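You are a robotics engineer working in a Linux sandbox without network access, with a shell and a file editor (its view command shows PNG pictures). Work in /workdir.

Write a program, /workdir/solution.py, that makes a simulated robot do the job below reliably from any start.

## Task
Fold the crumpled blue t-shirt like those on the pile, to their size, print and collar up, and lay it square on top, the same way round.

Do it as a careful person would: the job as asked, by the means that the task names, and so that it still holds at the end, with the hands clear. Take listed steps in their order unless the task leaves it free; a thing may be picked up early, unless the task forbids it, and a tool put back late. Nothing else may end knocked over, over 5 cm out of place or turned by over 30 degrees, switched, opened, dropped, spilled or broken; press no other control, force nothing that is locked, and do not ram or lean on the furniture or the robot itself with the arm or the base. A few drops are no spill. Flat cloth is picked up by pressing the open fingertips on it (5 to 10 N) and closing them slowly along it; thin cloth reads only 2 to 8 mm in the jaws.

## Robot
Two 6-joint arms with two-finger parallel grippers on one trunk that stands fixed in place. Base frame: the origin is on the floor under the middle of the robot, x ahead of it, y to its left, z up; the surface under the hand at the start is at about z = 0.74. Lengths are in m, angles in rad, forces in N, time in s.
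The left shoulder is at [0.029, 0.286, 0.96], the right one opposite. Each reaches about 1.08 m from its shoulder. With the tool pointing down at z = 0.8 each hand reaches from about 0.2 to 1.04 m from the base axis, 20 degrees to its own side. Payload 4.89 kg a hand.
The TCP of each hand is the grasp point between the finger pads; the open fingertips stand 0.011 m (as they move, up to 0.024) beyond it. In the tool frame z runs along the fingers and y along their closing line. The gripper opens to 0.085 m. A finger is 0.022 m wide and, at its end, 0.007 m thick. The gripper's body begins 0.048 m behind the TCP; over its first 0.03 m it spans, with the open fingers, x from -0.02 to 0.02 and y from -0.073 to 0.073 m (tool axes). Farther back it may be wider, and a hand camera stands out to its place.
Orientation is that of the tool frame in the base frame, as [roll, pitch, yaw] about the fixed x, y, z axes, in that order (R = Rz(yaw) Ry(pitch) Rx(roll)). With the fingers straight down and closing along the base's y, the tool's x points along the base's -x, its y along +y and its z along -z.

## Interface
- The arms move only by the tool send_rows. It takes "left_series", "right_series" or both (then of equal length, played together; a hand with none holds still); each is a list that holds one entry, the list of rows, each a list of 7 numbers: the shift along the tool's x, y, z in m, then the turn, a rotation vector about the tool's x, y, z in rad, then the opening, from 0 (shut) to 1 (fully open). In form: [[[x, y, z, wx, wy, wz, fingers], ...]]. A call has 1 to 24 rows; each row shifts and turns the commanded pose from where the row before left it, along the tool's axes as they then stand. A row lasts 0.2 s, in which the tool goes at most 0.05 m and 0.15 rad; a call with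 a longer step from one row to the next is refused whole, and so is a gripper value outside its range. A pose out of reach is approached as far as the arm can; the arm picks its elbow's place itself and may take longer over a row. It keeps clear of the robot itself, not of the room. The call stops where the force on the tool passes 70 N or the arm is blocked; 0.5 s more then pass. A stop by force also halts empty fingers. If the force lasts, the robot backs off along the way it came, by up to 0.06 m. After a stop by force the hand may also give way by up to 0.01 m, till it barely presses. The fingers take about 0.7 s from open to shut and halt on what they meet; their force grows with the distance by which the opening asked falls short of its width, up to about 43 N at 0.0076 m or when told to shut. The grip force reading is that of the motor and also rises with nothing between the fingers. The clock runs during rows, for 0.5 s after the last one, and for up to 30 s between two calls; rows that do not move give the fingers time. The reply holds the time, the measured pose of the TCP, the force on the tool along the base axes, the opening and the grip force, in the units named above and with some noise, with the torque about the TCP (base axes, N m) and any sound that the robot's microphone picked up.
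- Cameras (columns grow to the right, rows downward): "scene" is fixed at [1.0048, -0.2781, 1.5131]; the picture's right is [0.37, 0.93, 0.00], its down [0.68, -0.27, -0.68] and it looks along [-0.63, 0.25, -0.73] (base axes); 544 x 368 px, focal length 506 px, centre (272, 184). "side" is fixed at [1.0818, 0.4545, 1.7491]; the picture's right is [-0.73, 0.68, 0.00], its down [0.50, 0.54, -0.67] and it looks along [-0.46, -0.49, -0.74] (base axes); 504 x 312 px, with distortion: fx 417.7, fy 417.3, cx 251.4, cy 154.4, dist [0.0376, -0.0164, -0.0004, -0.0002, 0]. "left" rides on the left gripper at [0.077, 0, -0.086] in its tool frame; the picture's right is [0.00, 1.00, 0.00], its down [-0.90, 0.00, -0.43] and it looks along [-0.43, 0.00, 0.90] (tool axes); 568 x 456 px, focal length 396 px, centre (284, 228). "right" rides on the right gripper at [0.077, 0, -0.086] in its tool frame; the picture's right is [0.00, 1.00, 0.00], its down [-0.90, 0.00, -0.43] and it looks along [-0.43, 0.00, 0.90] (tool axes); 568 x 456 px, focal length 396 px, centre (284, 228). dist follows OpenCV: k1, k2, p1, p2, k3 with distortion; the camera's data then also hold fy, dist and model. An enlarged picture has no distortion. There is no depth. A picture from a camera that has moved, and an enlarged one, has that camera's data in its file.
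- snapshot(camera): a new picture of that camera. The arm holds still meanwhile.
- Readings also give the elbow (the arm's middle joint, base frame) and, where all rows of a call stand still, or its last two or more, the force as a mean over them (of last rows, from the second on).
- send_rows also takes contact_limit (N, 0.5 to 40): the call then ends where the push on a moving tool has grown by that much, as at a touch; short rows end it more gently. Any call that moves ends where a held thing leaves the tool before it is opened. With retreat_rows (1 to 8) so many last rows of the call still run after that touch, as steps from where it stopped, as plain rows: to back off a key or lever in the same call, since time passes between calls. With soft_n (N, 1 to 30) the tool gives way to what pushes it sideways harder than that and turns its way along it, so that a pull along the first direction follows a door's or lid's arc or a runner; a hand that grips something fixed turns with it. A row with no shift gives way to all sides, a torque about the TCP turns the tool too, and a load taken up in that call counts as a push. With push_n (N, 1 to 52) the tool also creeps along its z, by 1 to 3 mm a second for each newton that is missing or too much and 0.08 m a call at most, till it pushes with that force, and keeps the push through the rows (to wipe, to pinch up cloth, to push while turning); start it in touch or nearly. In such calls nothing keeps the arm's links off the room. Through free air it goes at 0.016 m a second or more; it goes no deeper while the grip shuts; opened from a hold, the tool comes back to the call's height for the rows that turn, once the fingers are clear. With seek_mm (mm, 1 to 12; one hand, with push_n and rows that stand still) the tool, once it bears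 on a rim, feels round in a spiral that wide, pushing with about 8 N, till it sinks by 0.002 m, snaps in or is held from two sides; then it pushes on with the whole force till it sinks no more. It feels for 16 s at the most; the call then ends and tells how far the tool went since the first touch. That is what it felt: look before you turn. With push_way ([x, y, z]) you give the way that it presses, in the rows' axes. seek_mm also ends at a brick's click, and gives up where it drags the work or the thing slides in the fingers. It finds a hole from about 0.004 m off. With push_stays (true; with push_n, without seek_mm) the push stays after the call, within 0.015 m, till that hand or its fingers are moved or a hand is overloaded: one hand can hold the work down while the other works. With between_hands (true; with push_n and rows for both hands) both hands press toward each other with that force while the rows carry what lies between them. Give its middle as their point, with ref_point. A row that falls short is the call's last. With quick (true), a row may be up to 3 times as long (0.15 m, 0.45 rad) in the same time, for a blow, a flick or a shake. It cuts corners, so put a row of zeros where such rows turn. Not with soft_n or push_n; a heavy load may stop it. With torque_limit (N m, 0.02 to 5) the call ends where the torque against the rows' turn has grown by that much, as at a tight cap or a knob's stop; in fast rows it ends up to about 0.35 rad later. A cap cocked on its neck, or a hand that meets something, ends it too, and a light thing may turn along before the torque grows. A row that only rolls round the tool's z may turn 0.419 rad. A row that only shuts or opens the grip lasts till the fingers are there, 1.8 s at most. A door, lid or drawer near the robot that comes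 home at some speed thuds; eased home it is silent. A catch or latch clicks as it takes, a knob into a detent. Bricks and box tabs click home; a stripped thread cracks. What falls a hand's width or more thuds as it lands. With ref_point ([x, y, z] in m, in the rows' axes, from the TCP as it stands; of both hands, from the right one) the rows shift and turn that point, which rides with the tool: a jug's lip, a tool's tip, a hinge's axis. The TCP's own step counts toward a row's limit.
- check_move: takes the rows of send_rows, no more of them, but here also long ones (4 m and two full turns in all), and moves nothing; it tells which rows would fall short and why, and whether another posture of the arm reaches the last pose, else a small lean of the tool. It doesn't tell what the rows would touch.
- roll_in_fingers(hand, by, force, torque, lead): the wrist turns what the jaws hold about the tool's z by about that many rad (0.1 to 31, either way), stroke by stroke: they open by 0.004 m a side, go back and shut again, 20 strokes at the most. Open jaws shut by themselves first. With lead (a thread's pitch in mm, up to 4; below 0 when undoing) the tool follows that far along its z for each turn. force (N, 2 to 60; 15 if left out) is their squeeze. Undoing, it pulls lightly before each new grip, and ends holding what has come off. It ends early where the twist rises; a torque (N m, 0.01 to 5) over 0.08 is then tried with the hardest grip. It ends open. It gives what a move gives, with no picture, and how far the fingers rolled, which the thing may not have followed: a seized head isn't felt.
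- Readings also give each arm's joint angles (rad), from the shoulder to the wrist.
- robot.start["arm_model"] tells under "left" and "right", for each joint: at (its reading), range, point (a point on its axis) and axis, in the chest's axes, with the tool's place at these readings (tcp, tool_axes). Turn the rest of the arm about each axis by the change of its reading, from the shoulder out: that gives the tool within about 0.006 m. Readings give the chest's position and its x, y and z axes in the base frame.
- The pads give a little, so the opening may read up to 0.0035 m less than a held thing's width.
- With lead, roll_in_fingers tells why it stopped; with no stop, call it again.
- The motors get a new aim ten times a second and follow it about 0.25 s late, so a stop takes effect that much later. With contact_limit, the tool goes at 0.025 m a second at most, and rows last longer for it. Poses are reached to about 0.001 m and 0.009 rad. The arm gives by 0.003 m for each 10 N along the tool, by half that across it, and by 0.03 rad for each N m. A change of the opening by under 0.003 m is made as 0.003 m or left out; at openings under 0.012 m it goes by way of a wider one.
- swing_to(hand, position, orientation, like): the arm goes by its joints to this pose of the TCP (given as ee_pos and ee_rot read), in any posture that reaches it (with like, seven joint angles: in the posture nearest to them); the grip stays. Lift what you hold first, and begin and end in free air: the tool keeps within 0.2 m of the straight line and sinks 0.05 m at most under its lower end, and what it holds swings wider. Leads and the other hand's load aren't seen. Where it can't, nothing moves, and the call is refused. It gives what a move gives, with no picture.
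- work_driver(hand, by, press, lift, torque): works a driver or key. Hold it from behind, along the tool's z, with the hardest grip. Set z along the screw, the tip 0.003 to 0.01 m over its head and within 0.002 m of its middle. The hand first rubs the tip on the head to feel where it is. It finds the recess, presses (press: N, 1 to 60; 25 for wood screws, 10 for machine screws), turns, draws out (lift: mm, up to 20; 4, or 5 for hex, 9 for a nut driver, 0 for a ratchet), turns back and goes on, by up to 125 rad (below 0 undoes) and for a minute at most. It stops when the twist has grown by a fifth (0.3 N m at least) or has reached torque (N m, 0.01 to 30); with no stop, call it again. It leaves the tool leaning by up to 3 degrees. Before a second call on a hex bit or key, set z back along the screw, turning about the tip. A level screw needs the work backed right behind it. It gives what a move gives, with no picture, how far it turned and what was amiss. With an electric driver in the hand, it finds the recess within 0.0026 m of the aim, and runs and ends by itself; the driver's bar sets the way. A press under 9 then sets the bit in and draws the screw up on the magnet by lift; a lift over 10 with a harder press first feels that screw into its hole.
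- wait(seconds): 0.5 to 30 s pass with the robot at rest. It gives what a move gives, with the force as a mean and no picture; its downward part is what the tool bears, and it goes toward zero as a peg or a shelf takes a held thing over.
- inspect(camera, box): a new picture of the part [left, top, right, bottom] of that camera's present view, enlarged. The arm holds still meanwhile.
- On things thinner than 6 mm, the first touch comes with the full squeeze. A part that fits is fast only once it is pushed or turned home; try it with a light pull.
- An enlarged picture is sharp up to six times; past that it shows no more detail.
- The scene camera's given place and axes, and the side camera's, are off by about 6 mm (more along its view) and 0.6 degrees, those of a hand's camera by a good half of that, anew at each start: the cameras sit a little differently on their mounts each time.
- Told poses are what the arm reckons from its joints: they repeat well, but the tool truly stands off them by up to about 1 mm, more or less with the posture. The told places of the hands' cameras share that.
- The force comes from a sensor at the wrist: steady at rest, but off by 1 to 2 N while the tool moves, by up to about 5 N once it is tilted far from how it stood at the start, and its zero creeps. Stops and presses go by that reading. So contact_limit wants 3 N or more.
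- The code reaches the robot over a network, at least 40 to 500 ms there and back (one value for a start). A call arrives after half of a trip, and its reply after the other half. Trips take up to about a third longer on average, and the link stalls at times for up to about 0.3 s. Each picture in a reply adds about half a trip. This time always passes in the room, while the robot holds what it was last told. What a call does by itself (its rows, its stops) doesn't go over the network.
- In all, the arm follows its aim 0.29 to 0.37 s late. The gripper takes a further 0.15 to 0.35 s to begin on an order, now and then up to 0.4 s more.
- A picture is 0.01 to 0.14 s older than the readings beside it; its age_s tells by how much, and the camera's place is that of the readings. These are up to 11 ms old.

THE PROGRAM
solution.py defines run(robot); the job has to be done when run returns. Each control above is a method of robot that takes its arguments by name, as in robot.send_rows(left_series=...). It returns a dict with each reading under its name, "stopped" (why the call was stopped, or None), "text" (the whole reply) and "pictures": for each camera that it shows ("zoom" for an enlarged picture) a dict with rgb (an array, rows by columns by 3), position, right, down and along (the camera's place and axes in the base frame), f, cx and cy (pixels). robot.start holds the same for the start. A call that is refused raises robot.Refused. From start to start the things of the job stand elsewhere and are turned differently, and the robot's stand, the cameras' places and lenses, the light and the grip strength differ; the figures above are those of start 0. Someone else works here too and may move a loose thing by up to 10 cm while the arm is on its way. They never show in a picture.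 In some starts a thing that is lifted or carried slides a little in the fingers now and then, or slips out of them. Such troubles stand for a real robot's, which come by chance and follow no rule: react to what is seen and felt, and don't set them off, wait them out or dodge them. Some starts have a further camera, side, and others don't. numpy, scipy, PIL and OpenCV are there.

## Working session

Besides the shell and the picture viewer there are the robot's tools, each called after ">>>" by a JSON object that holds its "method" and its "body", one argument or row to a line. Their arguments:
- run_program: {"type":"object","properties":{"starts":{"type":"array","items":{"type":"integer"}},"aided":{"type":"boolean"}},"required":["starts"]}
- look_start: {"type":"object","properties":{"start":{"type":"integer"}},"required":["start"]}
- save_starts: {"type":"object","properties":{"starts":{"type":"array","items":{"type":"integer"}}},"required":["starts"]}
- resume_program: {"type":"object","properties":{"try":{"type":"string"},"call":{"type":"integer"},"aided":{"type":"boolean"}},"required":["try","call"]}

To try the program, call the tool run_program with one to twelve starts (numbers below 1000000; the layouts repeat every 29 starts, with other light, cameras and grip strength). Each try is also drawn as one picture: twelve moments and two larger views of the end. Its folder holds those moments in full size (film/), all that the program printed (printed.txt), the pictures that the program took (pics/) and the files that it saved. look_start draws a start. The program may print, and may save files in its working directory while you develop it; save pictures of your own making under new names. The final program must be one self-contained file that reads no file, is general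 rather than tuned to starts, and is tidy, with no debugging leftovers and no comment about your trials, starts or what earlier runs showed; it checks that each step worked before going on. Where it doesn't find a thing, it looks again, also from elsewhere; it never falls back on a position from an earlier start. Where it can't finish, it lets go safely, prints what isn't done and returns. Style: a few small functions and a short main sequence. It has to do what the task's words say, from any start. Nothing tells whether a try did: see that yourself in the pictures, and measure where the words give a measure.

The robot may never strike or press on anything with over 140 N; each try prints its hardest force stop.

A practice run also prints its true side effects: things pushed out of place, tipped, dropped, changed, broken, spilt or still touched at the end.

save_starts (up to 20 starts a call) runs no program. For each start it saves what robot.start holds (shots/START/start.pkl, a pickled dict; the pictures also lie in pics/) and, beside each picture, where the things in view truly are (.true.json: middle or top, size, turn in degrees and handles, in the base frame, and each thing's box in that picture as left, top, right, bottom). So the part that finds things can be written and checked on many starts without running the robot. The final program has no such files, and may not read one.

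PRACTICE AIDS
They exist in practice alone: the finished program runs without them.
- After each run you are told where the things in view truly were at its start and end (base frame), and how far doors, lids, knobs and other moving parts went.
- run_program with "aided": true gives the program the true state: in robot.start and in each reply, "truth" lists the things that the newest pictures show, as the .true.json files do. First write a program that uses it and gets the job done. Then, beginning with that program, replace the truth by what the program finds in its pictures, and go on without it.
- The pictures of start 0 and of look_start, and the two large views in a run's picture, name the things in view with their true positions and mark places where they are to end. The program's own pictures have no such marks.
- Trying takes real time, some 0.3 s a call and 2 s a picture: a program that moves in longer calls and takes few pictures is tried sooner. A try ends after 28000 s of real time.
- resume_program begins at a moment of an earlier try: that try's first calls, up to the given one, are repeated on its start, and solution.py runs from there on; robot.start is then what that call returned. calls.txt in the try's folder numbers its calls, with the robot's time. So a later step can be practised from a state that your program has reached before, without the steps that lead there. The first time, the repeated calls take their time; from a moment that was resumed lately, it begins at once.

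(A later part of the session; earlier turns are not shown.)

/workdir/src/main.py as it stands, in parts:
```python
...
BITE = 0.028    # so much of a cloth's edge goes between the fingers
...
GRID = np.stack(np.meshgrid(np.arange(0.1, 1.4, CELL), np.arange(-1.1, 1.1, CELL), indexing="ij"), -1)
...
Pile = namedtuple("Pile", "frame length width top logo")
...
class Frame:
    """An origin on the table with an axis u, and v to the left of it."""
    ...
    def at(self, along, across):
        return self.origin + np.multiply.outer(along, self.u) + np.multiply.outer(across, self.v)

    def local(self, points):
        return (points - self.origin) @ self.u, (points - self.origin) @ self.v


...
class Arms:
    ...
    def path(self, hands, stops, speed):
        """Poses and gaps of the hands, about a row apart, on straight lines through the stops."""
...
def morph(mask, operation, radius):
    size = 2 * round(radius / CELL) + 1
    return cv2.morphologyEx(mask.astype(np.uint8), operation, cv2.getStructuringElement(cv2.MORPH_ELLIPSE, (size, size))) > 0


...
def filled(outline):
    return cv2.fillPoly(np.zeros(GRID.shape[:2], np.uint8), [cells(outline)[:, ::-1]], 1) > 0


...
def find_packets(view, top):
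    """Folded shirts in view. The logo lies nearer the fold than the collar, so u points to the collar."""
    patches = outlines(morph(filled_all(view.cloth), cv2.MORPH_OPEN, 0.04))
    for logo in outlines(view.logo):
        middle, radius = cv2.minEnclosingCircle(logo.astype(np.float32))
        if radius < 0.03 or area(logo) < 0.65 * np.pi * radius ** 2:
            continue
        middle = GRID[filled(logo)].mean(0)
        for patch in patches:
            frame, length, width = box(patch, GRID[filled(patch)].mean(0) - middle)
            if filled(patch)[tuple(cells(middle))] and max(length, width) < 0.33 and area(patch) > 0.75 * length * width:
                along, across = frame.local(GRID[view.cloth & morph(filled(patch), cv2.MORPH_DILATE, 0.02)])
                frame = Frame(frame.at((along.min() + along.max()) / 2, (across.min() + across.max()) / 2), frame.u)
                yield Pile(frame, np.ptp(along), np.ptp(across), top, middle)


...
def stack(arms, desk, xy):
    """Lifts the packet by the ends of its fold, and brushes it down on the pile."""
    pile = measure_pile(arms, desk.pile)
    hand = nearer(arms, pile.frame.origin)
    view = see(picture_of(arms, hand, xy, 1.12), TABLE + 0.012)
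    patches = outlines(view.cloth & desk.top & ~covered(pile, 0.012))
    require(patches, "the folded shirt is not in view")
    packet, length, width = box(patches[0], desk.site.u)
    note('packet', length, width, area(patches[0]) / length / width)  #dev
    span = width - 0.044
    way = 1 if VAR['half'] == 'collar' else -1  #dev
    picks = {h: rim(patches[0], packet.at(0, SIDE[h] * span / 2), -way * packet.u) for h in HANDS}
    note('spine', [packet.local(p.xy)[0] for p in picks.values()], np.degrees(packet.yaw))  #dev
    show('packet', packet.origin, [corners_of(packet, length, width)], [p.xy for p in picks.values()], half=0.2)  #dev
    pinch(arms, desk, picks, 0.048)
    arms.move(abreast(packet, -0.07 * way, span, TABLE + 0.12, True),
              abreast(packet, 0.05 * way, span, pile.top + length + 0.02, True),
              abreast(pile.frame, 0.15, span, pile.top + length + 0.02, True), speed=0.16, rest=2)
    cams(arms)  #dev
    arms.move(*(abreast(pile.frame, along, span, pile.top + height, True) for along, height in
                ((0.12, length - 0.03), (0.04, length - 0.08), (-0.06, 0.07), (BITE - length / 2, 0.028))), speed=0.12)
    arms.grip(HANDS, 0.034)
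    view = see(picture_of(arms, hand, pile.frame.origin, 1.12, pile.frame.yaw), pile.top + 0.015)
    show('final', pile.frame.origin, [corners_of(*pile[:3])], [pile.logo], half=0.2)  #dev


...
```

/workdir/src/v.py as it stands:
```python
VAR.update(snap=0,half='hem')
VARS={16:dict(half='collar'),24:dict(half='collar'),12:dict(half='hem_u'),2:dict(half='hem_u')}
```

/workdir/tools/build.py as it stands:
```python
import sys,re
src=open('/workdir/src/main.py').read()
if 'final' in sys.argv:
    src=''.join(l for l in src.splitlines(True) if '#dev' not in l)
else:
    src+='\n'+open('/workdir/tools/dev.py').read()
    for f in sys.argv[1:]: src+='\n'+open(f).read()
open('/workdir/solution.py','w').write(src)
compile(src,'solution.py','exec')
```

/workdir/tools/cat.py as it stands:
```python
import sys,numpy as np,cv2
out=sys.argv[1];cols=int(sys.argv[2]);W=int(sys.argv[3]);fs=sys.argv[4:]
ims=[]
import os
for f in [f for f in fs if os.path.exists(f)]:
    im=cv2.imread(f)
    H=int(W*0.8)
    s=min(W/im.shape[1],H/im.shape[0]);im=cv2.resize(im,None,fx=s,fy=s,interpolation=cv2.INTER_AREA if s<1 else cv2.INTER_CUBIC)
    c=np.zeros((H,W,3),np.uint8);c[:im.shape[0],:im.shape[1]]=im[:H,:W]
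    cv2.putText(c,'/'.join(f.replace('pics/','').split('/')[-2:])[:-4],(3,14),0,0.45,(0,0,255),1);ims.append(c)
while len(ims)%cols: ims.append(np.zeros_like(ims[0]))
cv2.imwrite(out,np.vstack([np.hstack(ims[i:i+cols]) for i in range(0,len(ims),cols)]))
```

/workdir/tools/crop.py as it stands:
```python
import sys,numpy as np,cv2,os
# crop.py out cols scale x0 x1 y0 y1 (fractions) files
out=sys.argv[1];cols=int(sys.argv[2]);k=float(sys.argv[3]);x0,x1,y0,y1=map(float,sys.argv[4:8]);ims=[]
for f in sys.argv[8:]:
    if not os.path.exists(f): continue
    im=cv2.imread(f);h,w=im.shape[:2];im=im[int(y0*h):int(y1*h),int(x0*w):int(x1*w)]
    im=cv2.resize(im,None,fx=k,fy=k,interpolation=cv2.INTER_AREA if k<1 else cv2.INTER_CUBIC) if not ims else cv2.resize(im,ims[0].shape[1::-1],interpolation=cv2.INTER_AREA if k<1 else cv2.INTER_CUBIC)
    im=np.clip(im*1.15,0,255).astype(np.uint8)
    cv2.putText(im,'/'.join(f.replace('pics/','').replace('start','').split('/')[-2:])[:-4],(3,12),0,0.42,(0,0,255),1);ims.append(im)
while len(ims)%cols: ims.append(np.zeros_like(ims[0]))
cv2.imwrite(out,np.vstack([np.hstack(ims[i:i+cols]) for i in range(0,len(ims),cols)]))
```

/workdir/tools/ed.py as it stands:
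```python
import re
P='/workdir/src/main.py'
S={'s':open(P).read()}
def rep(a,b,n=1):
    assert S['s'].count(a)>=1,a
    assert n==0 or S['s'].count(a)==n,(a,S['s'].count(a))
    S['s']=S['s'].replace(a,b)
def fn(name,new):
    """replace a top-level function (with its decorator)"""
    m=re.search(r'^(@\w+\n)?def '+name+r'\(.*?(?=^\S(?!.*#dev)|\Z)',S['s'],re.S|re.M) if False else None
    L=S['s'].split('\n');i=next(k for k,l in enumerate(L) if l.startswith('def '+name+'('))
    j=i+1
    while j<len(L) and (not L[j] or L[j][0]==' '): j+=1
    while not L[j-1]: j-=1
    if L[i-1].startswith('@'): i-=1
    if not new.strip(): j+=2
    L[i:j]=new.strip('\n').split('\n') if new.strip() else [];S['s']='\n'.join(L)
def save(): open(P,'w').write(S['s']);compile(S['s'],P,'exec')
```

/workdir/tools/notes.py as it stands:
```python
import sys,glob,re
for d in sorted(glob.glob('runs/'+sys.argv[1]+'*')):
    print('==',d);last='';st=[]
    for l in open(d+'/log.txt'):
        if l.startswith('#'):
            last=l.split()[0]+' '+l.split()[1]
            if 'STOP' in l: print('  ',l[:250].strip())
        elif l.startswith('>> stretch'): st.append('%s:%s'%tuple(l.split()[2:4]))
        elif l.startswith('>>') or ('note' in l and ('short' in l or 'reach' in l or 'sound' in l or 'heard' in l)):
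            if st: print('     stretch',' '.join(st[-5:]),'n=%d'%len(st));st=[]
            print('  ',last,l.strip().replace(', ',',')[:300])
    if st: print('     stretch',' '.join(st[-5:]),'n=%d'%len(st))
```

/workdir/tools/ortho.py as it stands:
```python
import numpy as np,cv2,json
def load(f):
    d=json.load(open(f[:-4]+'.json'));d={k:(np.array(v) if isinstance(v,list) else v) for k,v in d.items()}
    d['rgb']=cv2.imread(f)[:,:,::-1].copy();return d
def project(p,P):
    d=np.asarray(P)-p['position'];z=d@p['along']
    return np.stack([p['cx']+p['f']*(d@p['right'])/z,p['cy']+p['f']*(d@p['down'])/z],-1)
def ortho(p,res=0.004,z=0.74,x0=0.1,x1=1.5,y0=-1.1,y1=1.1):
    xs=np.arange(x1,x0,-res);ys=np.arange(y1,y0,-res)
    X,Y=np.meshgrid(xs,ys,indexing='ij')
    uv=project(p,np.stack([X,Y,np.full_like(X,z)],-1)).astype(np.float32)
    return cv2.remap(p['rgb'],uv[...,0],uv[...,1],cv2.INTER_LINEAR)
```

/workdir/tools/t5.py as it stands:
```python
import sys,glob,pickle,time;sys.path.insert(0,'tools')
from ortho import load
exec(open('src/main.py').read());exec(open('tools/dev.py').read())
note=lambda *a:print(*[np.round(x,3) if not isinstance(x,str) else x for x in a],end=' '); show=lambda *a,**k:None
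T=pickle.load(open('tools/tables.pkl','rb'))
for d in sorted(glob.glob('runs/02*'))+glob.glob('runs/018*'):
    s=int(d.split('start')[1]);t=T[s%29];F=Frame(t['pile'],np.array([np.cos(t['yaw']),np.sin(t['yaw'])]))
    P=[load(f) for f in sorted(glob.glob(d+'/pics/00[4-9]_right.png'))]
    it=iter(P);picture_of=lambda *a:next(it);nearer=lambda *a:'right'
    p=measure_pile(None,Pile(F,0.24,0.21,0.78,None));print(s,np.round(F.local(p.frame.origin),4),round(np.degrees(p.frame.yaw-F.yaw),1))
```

```bash
cd /workdir && python tools/notes.py 020 | cut -c1-220; ls runs/020_start21 runs/020_start21/pics | head -100; cat runs/020_start21/printed.txt | tail -30
```

```text
== runs/020_start0
    >> layout 0 {'snap': 1}
   #7 t=None >> pile [0.599,-0.322] -2.318 0.237 0.206 0.77 [-0.034,0.009]
   #7 t=None >> site [0.67,0.09] -0.0 0.944 0.026000000536441803
     stretch 0.419:0.42 0.443:0.45 0.467:0.05 0.491:1.27 0.515:3.85 n=5
   #31 t=None >> hem? 0.333 0.005 1.0 -4.135 0.351
   #33 t=None >> hem? 0.337 0.005 1.0 -4.086 0.351
     stretch 0.26:-1.18 0.272:-0.36 0.284:-0.45 0.296:0.18 0.308:1.86 n=5
   #48 t=None >> flat 0.344 0.476 1.379 0.755
   #48 t=None >> misfit 0.0 0.0 False
   #66 t=None >> edge [0.0,-0.107] -1.37 -0.105
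   #84 t=None >> strip 0.487 0.214 0.927
   #95 t=None >> pile [0.598,-0.32] -4.289 0.234 0.206 0.771 [-0.034,0.006]
   #97 t=None >> packet 0.244 0.216 0.897
== runs/020_start12
    >> layout 12 {'snap': 1}
   #7 t=None >> pile [0.529,-0.312] 10.996 0.234 0.206 0.779 [-0.033,0.007]
   #7 t=None >> site [0.6,0.12] -0.0 0.899 0.057999998331069946
     stretch 0.428:-0.57 0.452:0.15 0.476:0.39 0.5:2.67 n=4
   #30 t=None >> hem? 0.332 0.004 1.0 -5.882 0.352
   #32 t=None >> hem? 0.328 0.004 1.0 -5.954 0.352
     stretch 0.272:-0.38 0.284:-0.13 0.296:0.11 0.308:1.43 0.32:3.58 n=6
   #48 t=None >> flat 0.347 0.489 -1.667 0.572
   #48 t=None >> misfit 0.0 0.0 False
   #66 t=None >> edge [0.0,-0.113] -0.846 -0.105
   #84 t=None >> strip 0.494 0.212 0.908
   #95 t=None >> pile [0.53,-0.312] 10.088 0.234 0.208 0.778 [-0.033,0.006]
   #97 t=None >> packet 0.24 0.21 0.908
== runs/020_start16
    >> layout 16 {'snap': 1}
   #7 t=None >> pile [0.521,-0.339] -2.786 0.236 0.205 0.777 [-0.034,0.007]
   #7 t=None >> site [0.59,0.11] -0.0 0.885 0.06199999898672104
     stretch 0.443:0.68 0.467:1.27 0.491:1.73 0.515:2.18 0.539:3.55 n=6
   #32 t=None >> hem? 0.368 0.024 0.907 33.69 0.429
   #32 t=None >> cuffs 0.498
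     stretch 0.448:0.97 0.472:1.85 0.496:1.52 0.52:2.55 0.544:3.84 n=5
   #47 t=None >> hem? 0.441 0.089 0.535 16.873 0.496
   #47 t=None >> SETBACK the hem does not show
     stretch 0.432:1.89 0.456:0.99 0.48:1.57 0.504:2.58 0.528:6.28 n=6
   #73 t=None >> hem? 0.335 0.006 1.0 3.427 0.345
   #75 t=None >> hem? 0.337 0.008 1.0 4.086 0.345
     stretch 0.272:1.36 0.284:1.27 0.296:1.9 0.308:2.8 0.32:4.34 n=6
   #91 t=None >> flat 0.347 0.491 0.784 0.425
   #91 t=None >> misfit 0.0 0.0 False
   #109 t=None >> edge [-0.0,-0.1] 0.936 -0.105
   #127 t=None >> strip 0.496 0.224 0.872
   #138 t=None >> pile [0.522,-0.34] -1.431 0.239 0.205 0.776 [-0.035,0.009]
   #140 t=None >> packet 0.243 0.241 0.867
== runs/020_start2
    >> layout 2 {'snap': 1}
   #7 t=None >> pile [0.52,-0.311] -0.0 0.232 0.207 0.772 [-0.033,0.006]
   #7 t=None >> site [0.58,0.13] -0.0 0.887 0.05400000140070915
     stretch 0.426:0.43 0.45:1.57 0.474:2.8 0.498:4.57 n=4
   #30 t=None >> hem? 0.344 0.041 1.0 5.677 0.469
   #30 t=None >> cuffs 0.478
     stretch 0.452:1.09 0.476:0.94 0.5:1.92 0.524:1.86 0.548:4.67 n=6
   #46 t=None >> hem? 0.333 0.006 1.0 3.447 0.349
     stretch 0.256:0.43 0.268:1.08 0.28:1.3 0.292:1.44 0.304:3.11 n=5
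   #61 t=None >> flat 0.344 0.474 -1.464 -1.005
   #61 t=None >> misfit 0.0 0.0 False
   #79 t=None >> edge [-0.0,-0.105] -0.207 -0.106
   #97 t=None >> strip 0.486 0.209 0.919
   #102 t=190.9 >> MISS
   #104 t=None >> strip 0.479 0.211 0.913
   #109 t=204.3 >> MISS
   #111 t=None >> strip 0.478 0.211 0.9
   #116 t=217.3 >> SETBACK the fingers missed the cloth
== runs/020_start21
    >> layout 21 {'snap': 1}
   #7 t=None >> pile [0.435,-0.344] 0.0 0.234 0.205 0.775 [-0.033,0.007]
   #7 t=None >> site [0.59,0.1] -0.0 0.88 0.06199999898672104
     stretch 0.417:0.47 0.441:0.8 0.465:0.88 0.489:2.62 0.513:5.98 n=5
   #31 t=None >> hem? 0.246 0.003 1.0 -7.933 0.406
   #31 t=None >> cuffs 0.484
     stretch 0.458:0.65 0.482:1.02 0.506:1.11 0.53:2.19 0.554:4.01 n=6
   #47 t=None >> hem? 0.328 0.011 1.0 0.699 0.349
     stretch 0.267:0.61 0.279:0.98 0.291:1.15 0.303:2.17 0.315:4.18 n=6
   #63 t=None >> flat 0.347 0.487 3.51 2.047
   #63 t=None >> misfit 0.0 0.0 False
   #81 t=None >> edge [-0.0,-0.099] 1.547 -0.105
   #99 t=None >> strip 0.499 0.224 0.873
   #110 t=None >> pile [0.436,-0.344] -0.0 0.235 0.206 0.773 [-0.034,0.007]
   #112 t=None >> packet 0.25 0.235 0.834
   #123 t=233.3 note right hand out of reach,approached as far as the arm can: row 2 (row 2: the arm would meet the robot's body; short by 0.014 m and 0.0 rad)
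== runs/020_start24
    >> layout 24 {'snap': 1}
   #7 t=None >> pile [0.587,-0.323] -1.145 0.236 0.205 0.786 [-0.034,0.008]
   #7 t=None >> site [0.6,0.12] 0.0 0.899 0.05900000035762787
     stretch 0.424:1.44 0.448:1.38 0.472:1.16 0.496:2.02 0.52:3.83 n=5
   #31 t=None >> hem? 0.332 0.003 1.0 -5.539 0.349
   #33 t=None >> hem? 0.336 0.005 1.0 -5.812 0.349
     stretch 0.276:0.67 0.288:0.53 0.3:0.89 0.312:2.6 0.324:4.46 n=6
   #49 t=None >> flat 0.344 0.482 0.21 -0.128
   #49 t=None >> misfit 0.0 0.0 False
   #67 t=None >> edge [-0.0,-0.116] -1.999 -0.104
   #85 t=None >> strip 0.489 0.206 0.904
   #90 t=188.4 >> MISS
   #92 t=None >> strip 0.484 0.205 0.913
   #97 t=203.8 >> MISS
   #99 t=None >> strip 0.484 0.204 0.909
   #104 t=218.7 >> SETBACK the fingers missed the cloth
runs/020_start21:
calls.txt
d01_pile.png
d02_heap.png
d03_tail.png
d04_triangle.png
d05_hem.png
d06_flat.png
d07_side.png
d08_side.png
d09_side.png
d10_side.png
d11_strip.png
d12_pile.png
d13_packet.png
d14_final.png
film
film.png
log.txt
pics
printed.txt
solution.py

runs/020_start21/pics:
000_left.json
000_left.png
000_right.json
000_right.png
000_scene.json
000_scene.png
000_side.json
000_side.png
002_left.json
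002_left.png
003_right.json
003_right.png
006_right.json
006_right.png
008_right.json
008_right.png
011_right.json
011_right.png
015_left.json
015_left.png
021_right.json
021_right.png
025_right.json
025_right.png
040_left.json
040_left.png
044_left.json
044_left.png
045_right.json
045_right.png
061_left.json
061_left.png
065_left.json
065_left.png
066_right.json
066_right.png
082_left.json
082_left.png
084_left.json
084_left.png
088_right.json
088_right.png
094_left.json
094_left.png
097_right.json
097_right.png
103_left.json
103_left.png
106_left.json
106_left.png
109_left.json
109_left.png
115_left.json
115_left.png
119_left.json
119_left.png
125_left.json
125_left.png
128_left.json
128_left.png
129_right.json
129_right.png
135_right.json
135_right.png
137_right.json
137_right.png
140_right.json
140_right.png
143_left.json
143_left.png
144_right.json
144_right.png
148_scene.json
148_scene.png
149_side.json
149_side.png
```

```bash
cd /workdir && python tools/t5.py; python tools/cat.py view/a.png 3 560 runs/020_start21/pics/006_right.png runs/020_start24/pics/00[5-9]_right.png runs/020_start21/d01_pile.png runs/020_start21/d14_final.png runs/020_start12/d*final.png; cat shots/0/pics/*right.true.json | head -80
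```

```text
pile [ 0.6   -0.323] -2.318 0.239 0.207 0.77 [-0.035  0.01 ] 0 [-0.0059 -0.0031] 0.7
pile [ 0.531 -0.312] 10.996 0.239 0.207 0.779 [-0.035  0.007] 12 [-0.0143 -0.0033] -1.0
pile [ 0.522 -0.34 ] -2.786 0.239 0.207 0.777 [-0.035  0.008] 16 [-0.0082 -0.0008] -0.8
pile [ 0.524 -0.309] -0.0 0.239 0.209 0.772 [-0.036  0.005] 2 [-0.0136 -0.0008] -3.0
pile [ 0.437 -0.344] 0.0 0.238 0.206 0.775 [-0.035  0.007] 21 [-0.006   0.0001] -1.0
pile [ 0.588 -0.316] -1.145 0.238 0.223 0.786 [-0.035  0.001] 24 [-0.0125  0.0047] 0.9
pile [ 0.547 -0.238] -28.301 0.239 0.209 0.776 [-0.036  0.006] 15 [-0.0102 -0.003 ] -1.3
pile [ 0.522 -0.341] -1.95 0.239 0.206 0.777 [-0.035  0.01 ] 16 [-0.0083 -0.0017] 0.0
pile [ 0.588 -0.316] -1.101 0.238 0.222 0.786 [-0.035  0.001] 24 [-0.0125  0.0048] 0.9
pile [ 0.601 -0.322] -2.786 0.241 0.208 0.769 [-0.035  0.009] 0 [-0.0052 -0.0028] 0.2
pile [ 0.726 -0.422] -19.145 0.241 0.21 0.768 [-0.036  0.005] 26 [-0.0022 -0.0006] -2.1
pile [ 0.68  -0.604] 18.435 0.239 0.21 0.777 [-0.035  0.005] 27 [-0.0049  0.0005] -1.6
{"time_s": 0.0, "things": [{"name": "blue t-shirt", "centre": [0.599, -0.056, 0.766], "corners": [[0.708, -0.008, 0.743], [0.567, 0.09, 0.748], [0.479, -0.105, 0.745], [0.622, -0.188, 0.769]], "top_z": 0.82, "own_corners": [[0.547, -0.086, 0.746], [0.567, -0.036, 0.742], [0.613, -0.088, 0.741], [0.579, 0.088, 0.747]], "lies_open": 0.2, "neck": [0.634, -0.013, 0.742], "box": [468, 0, 568, 130]}, {"name": "folded blue t-shirt", "centre": [0.606, -0.32, 0.771], "size": [0.215, 0.244, 0.021], "yaw": -93.0, "tilt": 0, "foot_top_z": [0.761, 0.781], "box": [181, 0, 439, 165]}, {"name": "folded blue t-shirt", "centre": [0.603, -0.331, 0.75], "size": [0.215, 0.244, 0.021], "yaw": -96.0, "tilt": 0, "foot_top_z": [0.738, 0.762], "box": [179, 0, 196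, 129]}]}
```

View /workdir/view/a.png

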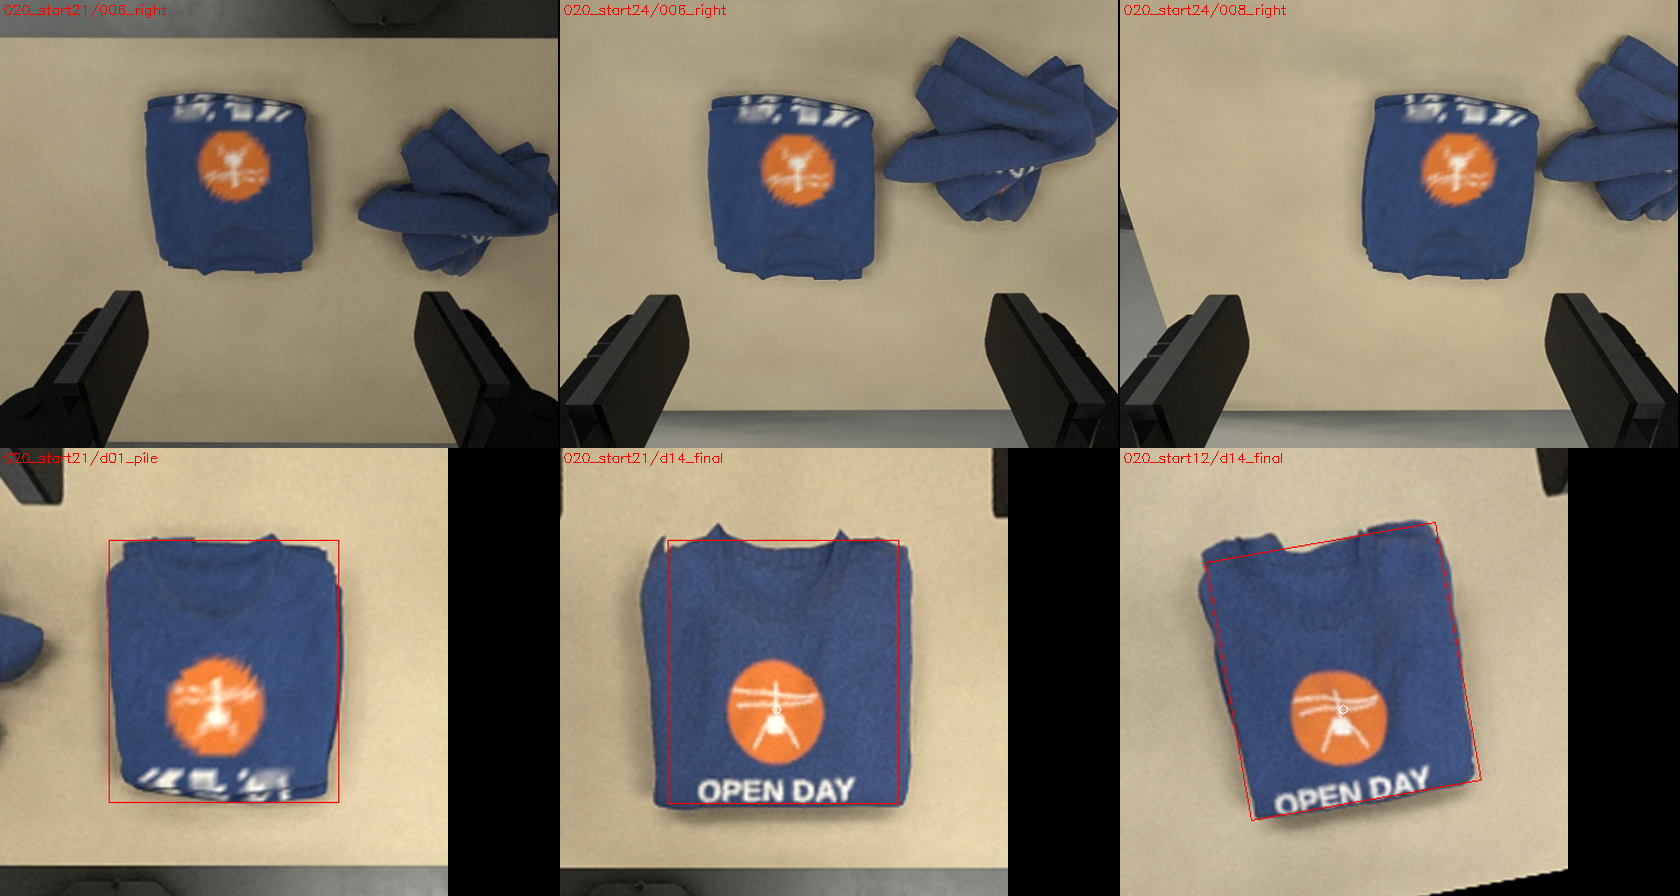

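```bash
cd /workdir && python - <<'E'
import sys;sys.path.insert(0,'tools')
from ed import *
rep('''                along, across = frame.local(GRID[view.cloth & morph(filled(patch), cv2.MORPH_DILATE, 0.02)])
                frame = Frame(frame.at((along.min() + along.max()) / 2, (across.min() + across.max()) / 2), frame.u)
                yield Pile(frame, np.ptp(along), np.ptp(across), top, middle)
''','''                along, across = frame.local(GRID[view.cloth & morph(filled(patch), cv2.MORPH_DILATE, 0.02)])
                along = along[abs(across) < width / 3]
                yield Pile(Frame(frame.at((along.min() + along.max()) / 2, 0), frame.u), np.ptp(along), width, top, middle)
''')
rep("(BITE - length / 2, 0.028)","(BITE + 0.006 - length / 2, 0.028)")
save()
E
python tools/t5.py; python tools/build.py src/v.py
```

```text
pile [ 0.6   -0.322] -2.318 0.239 0.206 0.77 [-0.035  0.009] 0 [-0.006  -0.0026] 0.7
pile [ 0.531 -0.312] 10.996 0.239 0.206 0.779 [-0.035  0.007] 12 [-0.0143 -0.0032] -1.0
pile [ 0.522 -0.339] -2.786 0.239 0.205 0.777 [-0.035  0.007] 16 [-0.0082  0.0002] -0.8
pile [ 0.524 -0.311] -0.0 0.239 0.207 0.772 [-0.036  0.006] 2 [-0.0136 -0.0018] -3.0
pile [ 0.437 -0.344] 0.0 0.238 0.205 0.775 [-0.035  0.007] 21 [-0.006   0.0006] -1.0
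pile [ 0.588 -0.323] -1.145 0.238 0.205 0.786 [-0.035  0.008] 24 [-0.0123 -0.0022] 0.9
pile [ 0.546 -0.239] -28.301 0.239 0.208 0.776 [-0.036  0.007] 15 [-0.0102 -0.0038] -1.3
pile [ 0.522 -0.341] -1.95 0.239 0.204 0.777 [-0.035  0.009] 16 [-0.0083 -0.0008] 0.0
pile [ 0.588 -0.323] -1.101 0.238 0.205 0.786 [-0.035  0.008] 24 [-0.0124 -0.0023] 0.9
pile [ 0.601 -0.322] -2.786 0.241 0.207 0.769 [-0.035  0.009] 0 [-0.0053 -0.0022] 0.2
pile [ 0.726 -0.422] -19.145 0.241 0.209 0.768 [-0.036  0.006] 26 [-0.0022 -0.0011] -2.1
pile [ 0.68  -0.605] 18.435 0.239 0.209 0.777 [-0.035  0.006] 27 [-0.0049 -0.0002] -1.6
```

>>> {"method": "run_program", "body": {
  "starts": [16,24,12,2,21,0],
  "aided": true
}}

```text
start 16: the program ran to its end; ended at 187 s after 98 calls; force stops 0; side effects: none; picture: runs/021_start16/film.png
truly, at the start (base frame, m): blue t-shirt middle [0.464, -0.023, 0.766], its own corners (two of the hem, then the upper outer ends) [[0.415, -0.056, 0.746], [0.431, -0.005, 0.742], [0.48, -0.054, 0.741], [0.434, 0.12, 0.747]], the middle of its top edge [0.496, 0.023, 0.742], 20% lying open; folded blue t-shirt middle [0.53, -0.34, 0.771], turned -92.0 degrees; folded blue t-shirt middle [0.527, -0.351, 0.75], turned -95.0 degrees
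truly, at the end (base frame, m): blue t-shirt middle [0.556, -0.356, 0.786], its own corners (two of the hem, then the upper outer ends) [[0.599, -0.291, 0.791], [0.626, -0.459, 0.743], [0.642, -0.452, 0.757], [0.633, -0.357, 0.788]], the middle of its top edge [0.658, -0.344, 0.742], 35% lying open; folded blue t-shirt middle [0.53, -0.34, 0.771], turned -92.0 degrees; folded blue t-shirt middle [0.527, -0.351, 0.75], turned -95.0 degrees

start 24: the program ran to its end; ended at 225 s after 97 calls; force stops 0; side effects: none; picture: runs/021_start24/film.png
truly, at the start (base frame, m): blue t-shirt middle [0.534, -0.08, 0.766], its own corners (two of the hem, then the upper outer ends) [[0.483, -0.111, 0.746], [0.502, -0.061, 0.742], [0.548, -0.112, 0.741], [0.511, 0.064, 0.747]], the middle of its top edge [0.568, -0.036, 0.742], 20% lying open; folded blue t-shirt middle [0.6, -0.321, 0.771], turned -92.0 degrees; folded blue t-shirt middle [0.598, -0.331, 0.75], turned -94.0 degrees
truly, at the end (base frame, m): blue t-shirt middle [0.611, -0.316, 0.792], its own corners (two of the hem, then the upper outer ends) [[0.709, -0.235, 0.792], [0.706, -0.431, 0.782], [0.65, -0.333, 0.786], [0.684, -0.287, 0.8]], the middle of its top edge [0.731, -0.323, 0.763], 34% lying open; folded blue t-shirt middle [0.6, -0.321, 0.771], turned -92.0 degrees; folded blue t-shirt middle [0.598, -0.331, 0.75], turned -94.0 degrees

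start 12: the program ran to its end; ended at 226 s after 107 calls; force stops 0; side effects: none; picture: runs/021_start12/film.png
truly, at the start (base frame, m): blue t-shirt middle [0.528, 0.049, 0.766], its own corners (two of the hem, then the upper outer ends) [[0.47, 0.035, 0.746], [0.504, 0.077, 0.742], [0.533, 0.015, 0.741], [0.55, 0.194, 0.747]], the middle of its top edge [0.574, 0.081, 0.742], 20% lying open; folded blue t-shirt middle [0.544, -0.306, 0.771], turned -78.0 degrees; folded blue t-shirt middle [0.546, -0.307, 0.75], turned -81.0 degrees
truly, at the end (base frame, m): blue t-shirt middle [0.524, -0.305, 0.79], its own corners (two of the hem, then the upper outer ends) [[0.59, -0.177, 0.742], [0.612, -0.408, 0.783], [0.549, -0.303, 0.787], [0.539, -0.274, 0.786]], the middle of its top edge [0.662, -0.271, 0.782], 35% lying open; folded blue t-shirt middle [0.544, -0.306, 0.771], turned -78.0 degrees; folded blue t-shirt middle [0.546, -0.307, 0.75], turned -81.0 degrees

start 2: the program ran to its end; ended at 225 s after 107 calls; force stops 0; side effects: none; picture: runs/021_start2/film.png
truly, at the start (base frame, m): blue t-shirt middle [0.439, 0.058, 0.766], its own corners (two of the hem, then the upper outer ends) [[0.38, 0.057, 0.746], [0.422, 0.091, 0.742], [0.436, 0.023, 0.741], [0.492, 0.194, 0.747]], the middle of its top edge [0.491, 0.079, 0.742], 20% lying open; folded blue t-shirt middle [0.537, -0.308, 0.771], turned -87.0 degrees; folded blue t-shirt middle [0.536, -0.315, 0.75], turned -90.0 degrees
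truly, at the end (base frame, m): blue t-shirt middle [0.52, -0.312, 0.792], its own corners (two of the hem, then the upper outer ends) [[0.614, -0.211, 0.791], [0.588, -0.436, 0.744], [0.567, -0.405, 0.791], [0.517, -0.226, 0.791]], the middle of its top edge [0.66, -0.312, 0.781], 34% lying open; folded blue t-shirt middle [0.537, -0.308, 0.771], turned -87.0 degrees; folded blue t-shirt middle [0.536, -0.315, 0.75], turned -90.0 degrees

start 21: the program ran to its end; ended at 213 s after 102 calls; force stops 0; side effects: visitor tee is still touched; picture: runs/021_start21/film.png
truly, at the start (base frame, m): blue t-shirt middle [0.462, -0.048, 0.766], its own corners (two of the hem, then the upper outer ends) [[0.406, -0.069, 0.746], [0.435, -0.023, 0.742], [0.471, -0.082, 0.741], [0.467, 0.098, 0.747]], the middle of its top edge [0.504, -0.011, 0.742], 21% lying open; folded blue t-shirt middle [0.443, -0.344, 0.771], turned -89.0 degrees; folded blue t-shirt middle [0.441, -0.352, 0.75], turned -92.0 degrees
truly, at the end (base frame, m): blue t-shirt middle [0.553, -0.201, 0.87], its own corners (two of the hem, then the upper outer ends) [[0.532, -0.11, 0.825], [0.461, -0.274, 0.785], [0.521, -0.291, 0.782], [0.548, -0.138, 0.902]], the middle of its top edge [0.546, -0.158, 0.757], 15% lying open; folded blue t-shirt middle [0.443, -0.344, 0.771], turned -89.0 degrees; folded blue t-shirt middle [0.441, -0.352, 0.75], turned -92.0 degrees
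not done: stopped in row 24 (right hand): the held thing left the tool; the commanded pose is now the measured one

start 0: the program ran to its end; ended at 227 s after 107 calls; force stops 0; side effects: none; picture: runs/021_start0/film.png
truly, at the start (base frame, m): blue t-shirt middle [0.599, -0.056, 0.766], its own corners (two of the hem, then the upper outer ends) [[0.547, -0.086, 0.746], [0.567, -0.036, 0.742], [0.613, -0.088, 0.741], [0.579, 0.088, 0.747]], the middle of its top edge [0.634, -0.013, 0.742], 20% lying open; folded blue t-shirt middle [0.606, -0.32, 0.771], turned -93.0 degrees; folded blue t-shirt middle [0.603, -0.331, 0.75], turned -96.0 degrees
truly, at the end (base frame, m): blue t-shirt middle [0.605, -0.321, 0.789], its own corners (two of the hem, then the upper outer ends) [[0.703, -0.191, 0.742], [0.689, -0.435, 0.769], [0.619, -0.315, 0.79], [0.641, -0.321, 0.787]], the middle of its top edge [0.735, -0.32, 0.777], 34% lying open; folded blue t-shirt middle [0.61, -0.327, 0.771], turned -90.0 degrees; folded blue t-shirt middle [0.604, -0.332, 0.75], turned -95.0 degrees
```

```bash
cd /workdir && python tools/notes.py 021 | grep -v stretch | cut -c1-200; python tools/cat.py view/a.png 6 330 $(for s in 16 24 12 2 21 0; do ls runs/021_start$s/d*strip.png | tail -1; done) $(for s in 16 24 12 2 21 0; do ls runs/021_start$s/d*packet.png | tail -1; done) $(for s in 16 24 12 2 0; do ls runs/021_start$s/d*final.png | tail -1; done)
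```

```text
== runs/021_start0
    >> layout 0 {'snap': 0,'half': 'hem'}
   #7 t=None >> pile [0.601,-0.322] -3.005 0.241 0.207 0.769 [-0.036,0.008]
   #7 t=None >> site [0.67,0.09] 0.0 0.944 0.026000000536441803
   #28 t=None >> hem? 0.342 0.053 1.0 2.679 0.481
   #28 t=None >> cuffs 0.482
   #42 t=None >> hem? 0.33 0.001 1.0 2.776 0.352
   #56 t=None >> flat 0.345 0.484 0.558 -0.702
   #56 t=None >> misfit 0.0 0.0 False
   #72 t=None >> edge [-0.0,-0.106] -1.853 -0.106
   #88 t=None >> strip 0.488 0.236 0.905
   #97 t=None >> pile [0.603,-0.329] -0.0 0.243 0.204 0.769 [-0.033,0.008]
   #99 t=None >> packet 0.236 0.249 0.912
   #99 t=None >> spine [0.087,0.083] 1.042
== runs/021_start12
    >> layout 12 {'snap': 0,'half': 'hem_u'}
   #7 t=None >> pile [0.532,-0.312] 10.968 0.241 0.207 0.777 [-0.035,0.007]
   #7 t=None >> site [0.6,0.12] 0.0 0.899 0.057999998331069946
   #28 t=None >> hem? 0.342 0.043 1.0 6.71 0.468
   #28 t=None >> cuffs 0.482
   #42 t=None >> hem? 0.34 0.004 1.0 1.348 0.353
   #56 t=None >> flat 0.345 0.49 -0.785 -0.509
   #56 t=None >> misfit 0.0 0.0 False
   #72 t=None >> edge [-0.0,-0.131] -2.984 -0.106
   #88 t=None >> strip 0.496 0.24 0.87
   #97 t=None >> pile [0.531,-0.312] 9.462 0.238 0.208 0.779 [-0.035,0.005]
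   #99 t=None >> packet 0.252 0.238 0.888
   #99 t=None >> spine [0.098,0.092] -0.0
== runs/021_start16
    >> layout 16 {'snap': 0,'half': 'collar'}
   #7 t=None >> pile [0.523,-0.34] -2.855 0.241 0.205 0.776 [-0.036,0.008]
   #7 t=None >> site [0.59,0.11] -0.0 0.885 0.06199999898672104
   #30 t=None >> hem? 0.329 0.003 1.0 -5.226 0.349
   #32 t=None >> hem? 0.331 0.007 1.0 -4.16 0.35
   #47 t=None >> flat 0.35 0.485 0.846 1.567
   #47 t=None >> misfit 0.0 0.0 False
   #63 t=None >> edge [-0.0,-0.108] -2.178 -0.104
   #79 t=None >> strip 0.49 0.228 0.909
   #88 t=None >> pile [0.522,-0.341] -1.301 0.239 0.205 0.776 [-0.035,0.009]
   #90 t=None >> packet 0.194 0.242 0.895
   #90 t=None >> spine [-0.053,-0.063] 0.0
== runs/021_start2
    >> layout 2 {'snap': 0,'half': 'hem_u'}
   #7 t=None >> pile [0.524,-0.311] -0.0 0.239 0.207 0.771 [-0.036,0.006]
   #7 t=None >> site [0.58,0.13] 0.0 0.887 0.05400000140070915
   #28 t=None >> hem? 0.336 0.031 1.0 8.565 0.465
   #28 t=None >> cuffs 0.475
   #42 t=None >> hem? 0.332 0.003 1.0 -0.345 0.346
   #56 t=None >> flat 0.341 0.48 -1.897 -1.377
   #56 t=None >> misfit 0.0 0.0 False
   #72 t=None >> edge [-0.0,-0.107] -1.192 -0.106
   #88 t=None >> strip 0.486 0.228 0.888
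   #97 t=None >> pile [0.523,-0.311] -0.0 0.237 0.207 0.773 [-0.036,0.005]
   #99 t=None >> packet 0.249 0.232 0.895
   #99 t=None >> spine [0.095,0.096] 1.397
== runs/021_start21
    >> layout 21 {'snap': 0,'half': 'hem'}
   #7 t=None >> pile [0.437,-0.344] -0.0 0.238 0.205 0.774 [-0.035,0.007]
   #7 t=None >> site [0.59,0.1] -0.0 0.88 0.06199999898672104
   #28 t=None >> hem? 0.34 0.061 1.0 1.348 0.484
   #28 t=None >> cuffs 0.486
   #42 t=None >> hem? 0.324 0.005 1.0 3.18 0.35
   #56 t=None >> flat 0.346 0.492 -2.426 -1.089
   #56 t=None >> misfit 0.0 0.0 False
   #72 t=None >> edge [-0.0,-0.102] -1.717 -0.105
   #88 t=None >> strip 0.5 0.224 0.883
   #97 t=None >> pile [0.437,-0.344] -0.0 0.238 0.205 0.775 [-0.035,0.006]
   #99 t=None >> packet 0.25 0.232 0.912
   #99 t=None >> spine [0.095,0.097] -0.0
   #102 t=212.4 real=130/1341 send_rows [24]  STOP:stopped in row 24 (right hand): the held thing left the tool; the commanded pose is now the measured one L [0.5541, -0.1641, 1.064] F[0.3, 0.0, -0.3]
   #102 t=212.4 >> SETBACK stopped in row 24 (right hand): the held thing left the tool; the commanded pose is now the measured one
== runs/021_start24
    >> layout 24 {'snap': 0,'half': 'collar'}
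   #7 t=None >> pile [0.587,-0.323] -0.842 0.238 0.204 0.786 [-0.034,0.009]
   #7 t=None >> site [0.6,0.12] -0.0 0.899 0.05999999865889549
   #30 t=None >> hem? 0.339 0.004 1.0 -3.724 0.344
   #32 t=None >> hem? 0.341 0.006 1.0 -3.366 0.344
   #46 t=None >> flat 0.34 0.482 -1.519 -0.002
   #46 t=None >> misfit 0.0 0.0 False
   #62 t=None >> edge [-0.0,-0.118] -2.972 -0.104
   #78 t=None >> strip 0.488 0.23 0.892
   #87 t=None >> pile [0.587,-0.323] -1.826 0.238 0.205 0.788 [-0.035,0.008]
   #89 t=None >> packet 0.216 0.246 0.91
   #89 t=None >> spine [-0.066,-0.076] -0.0
```

View /workdir/view/a.png

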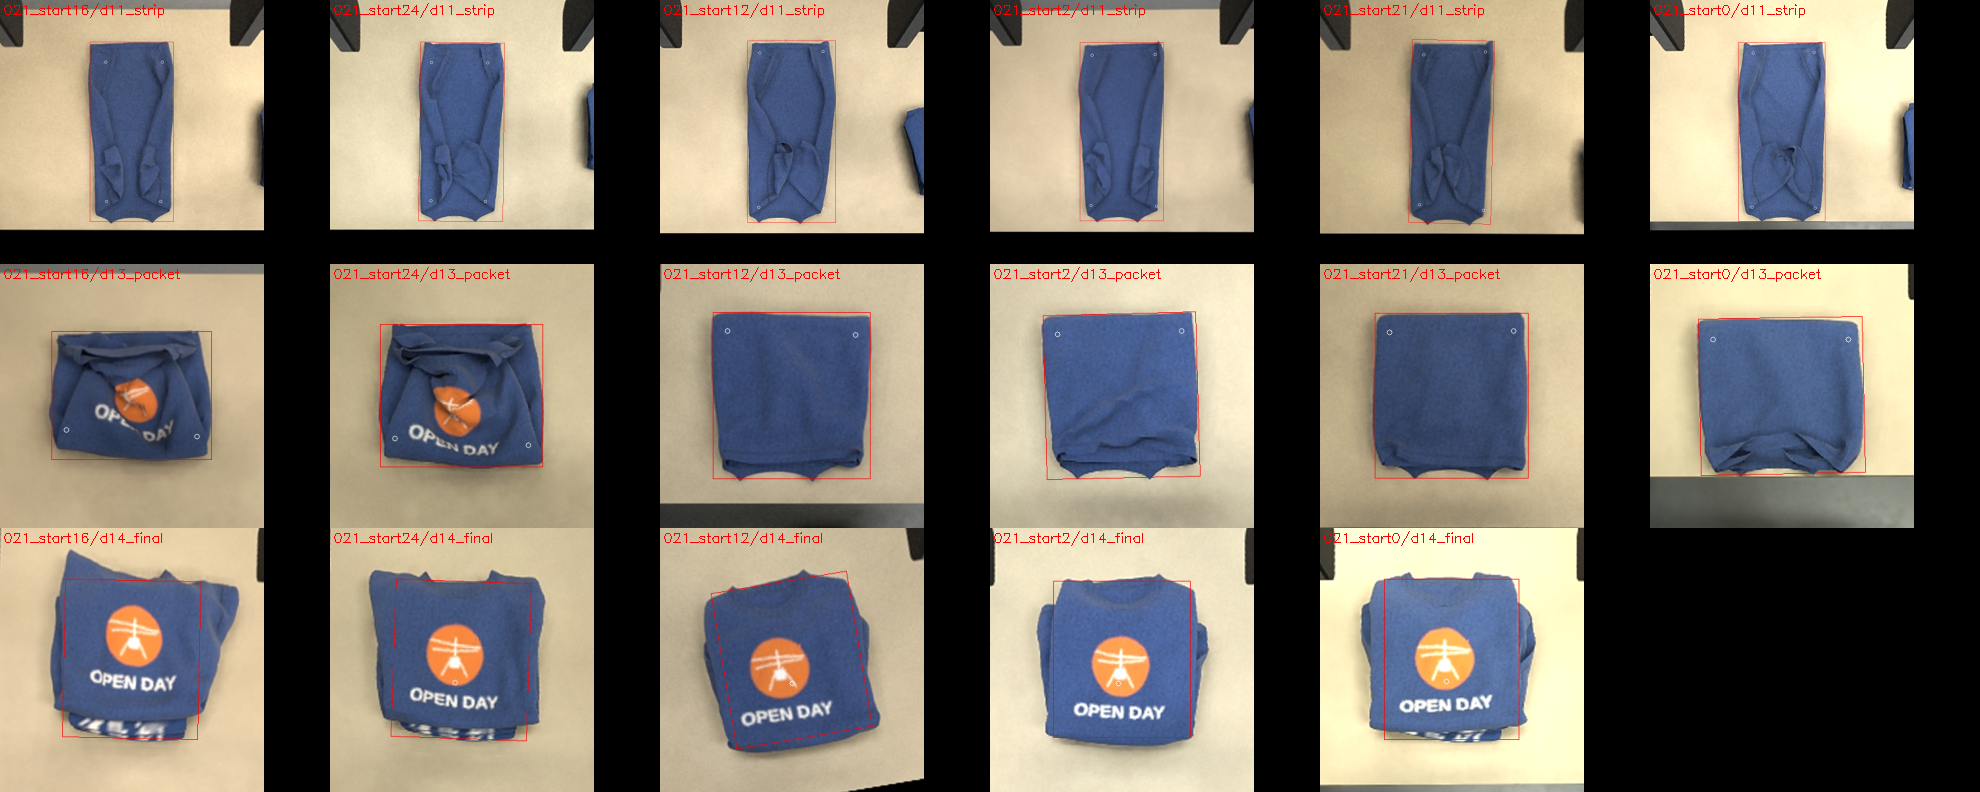

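```bash
cd /workdir && python tools/crop.py view/a.png 5 0.62 0.08 0.92 0.08 0.92 $(for r in 021_start12 021_start24 020_start12 020_start24; do ls runs/$r/d*side.png; ls runs/$r/d*strip.png | head -1; done)
```

```text
(no output)
```

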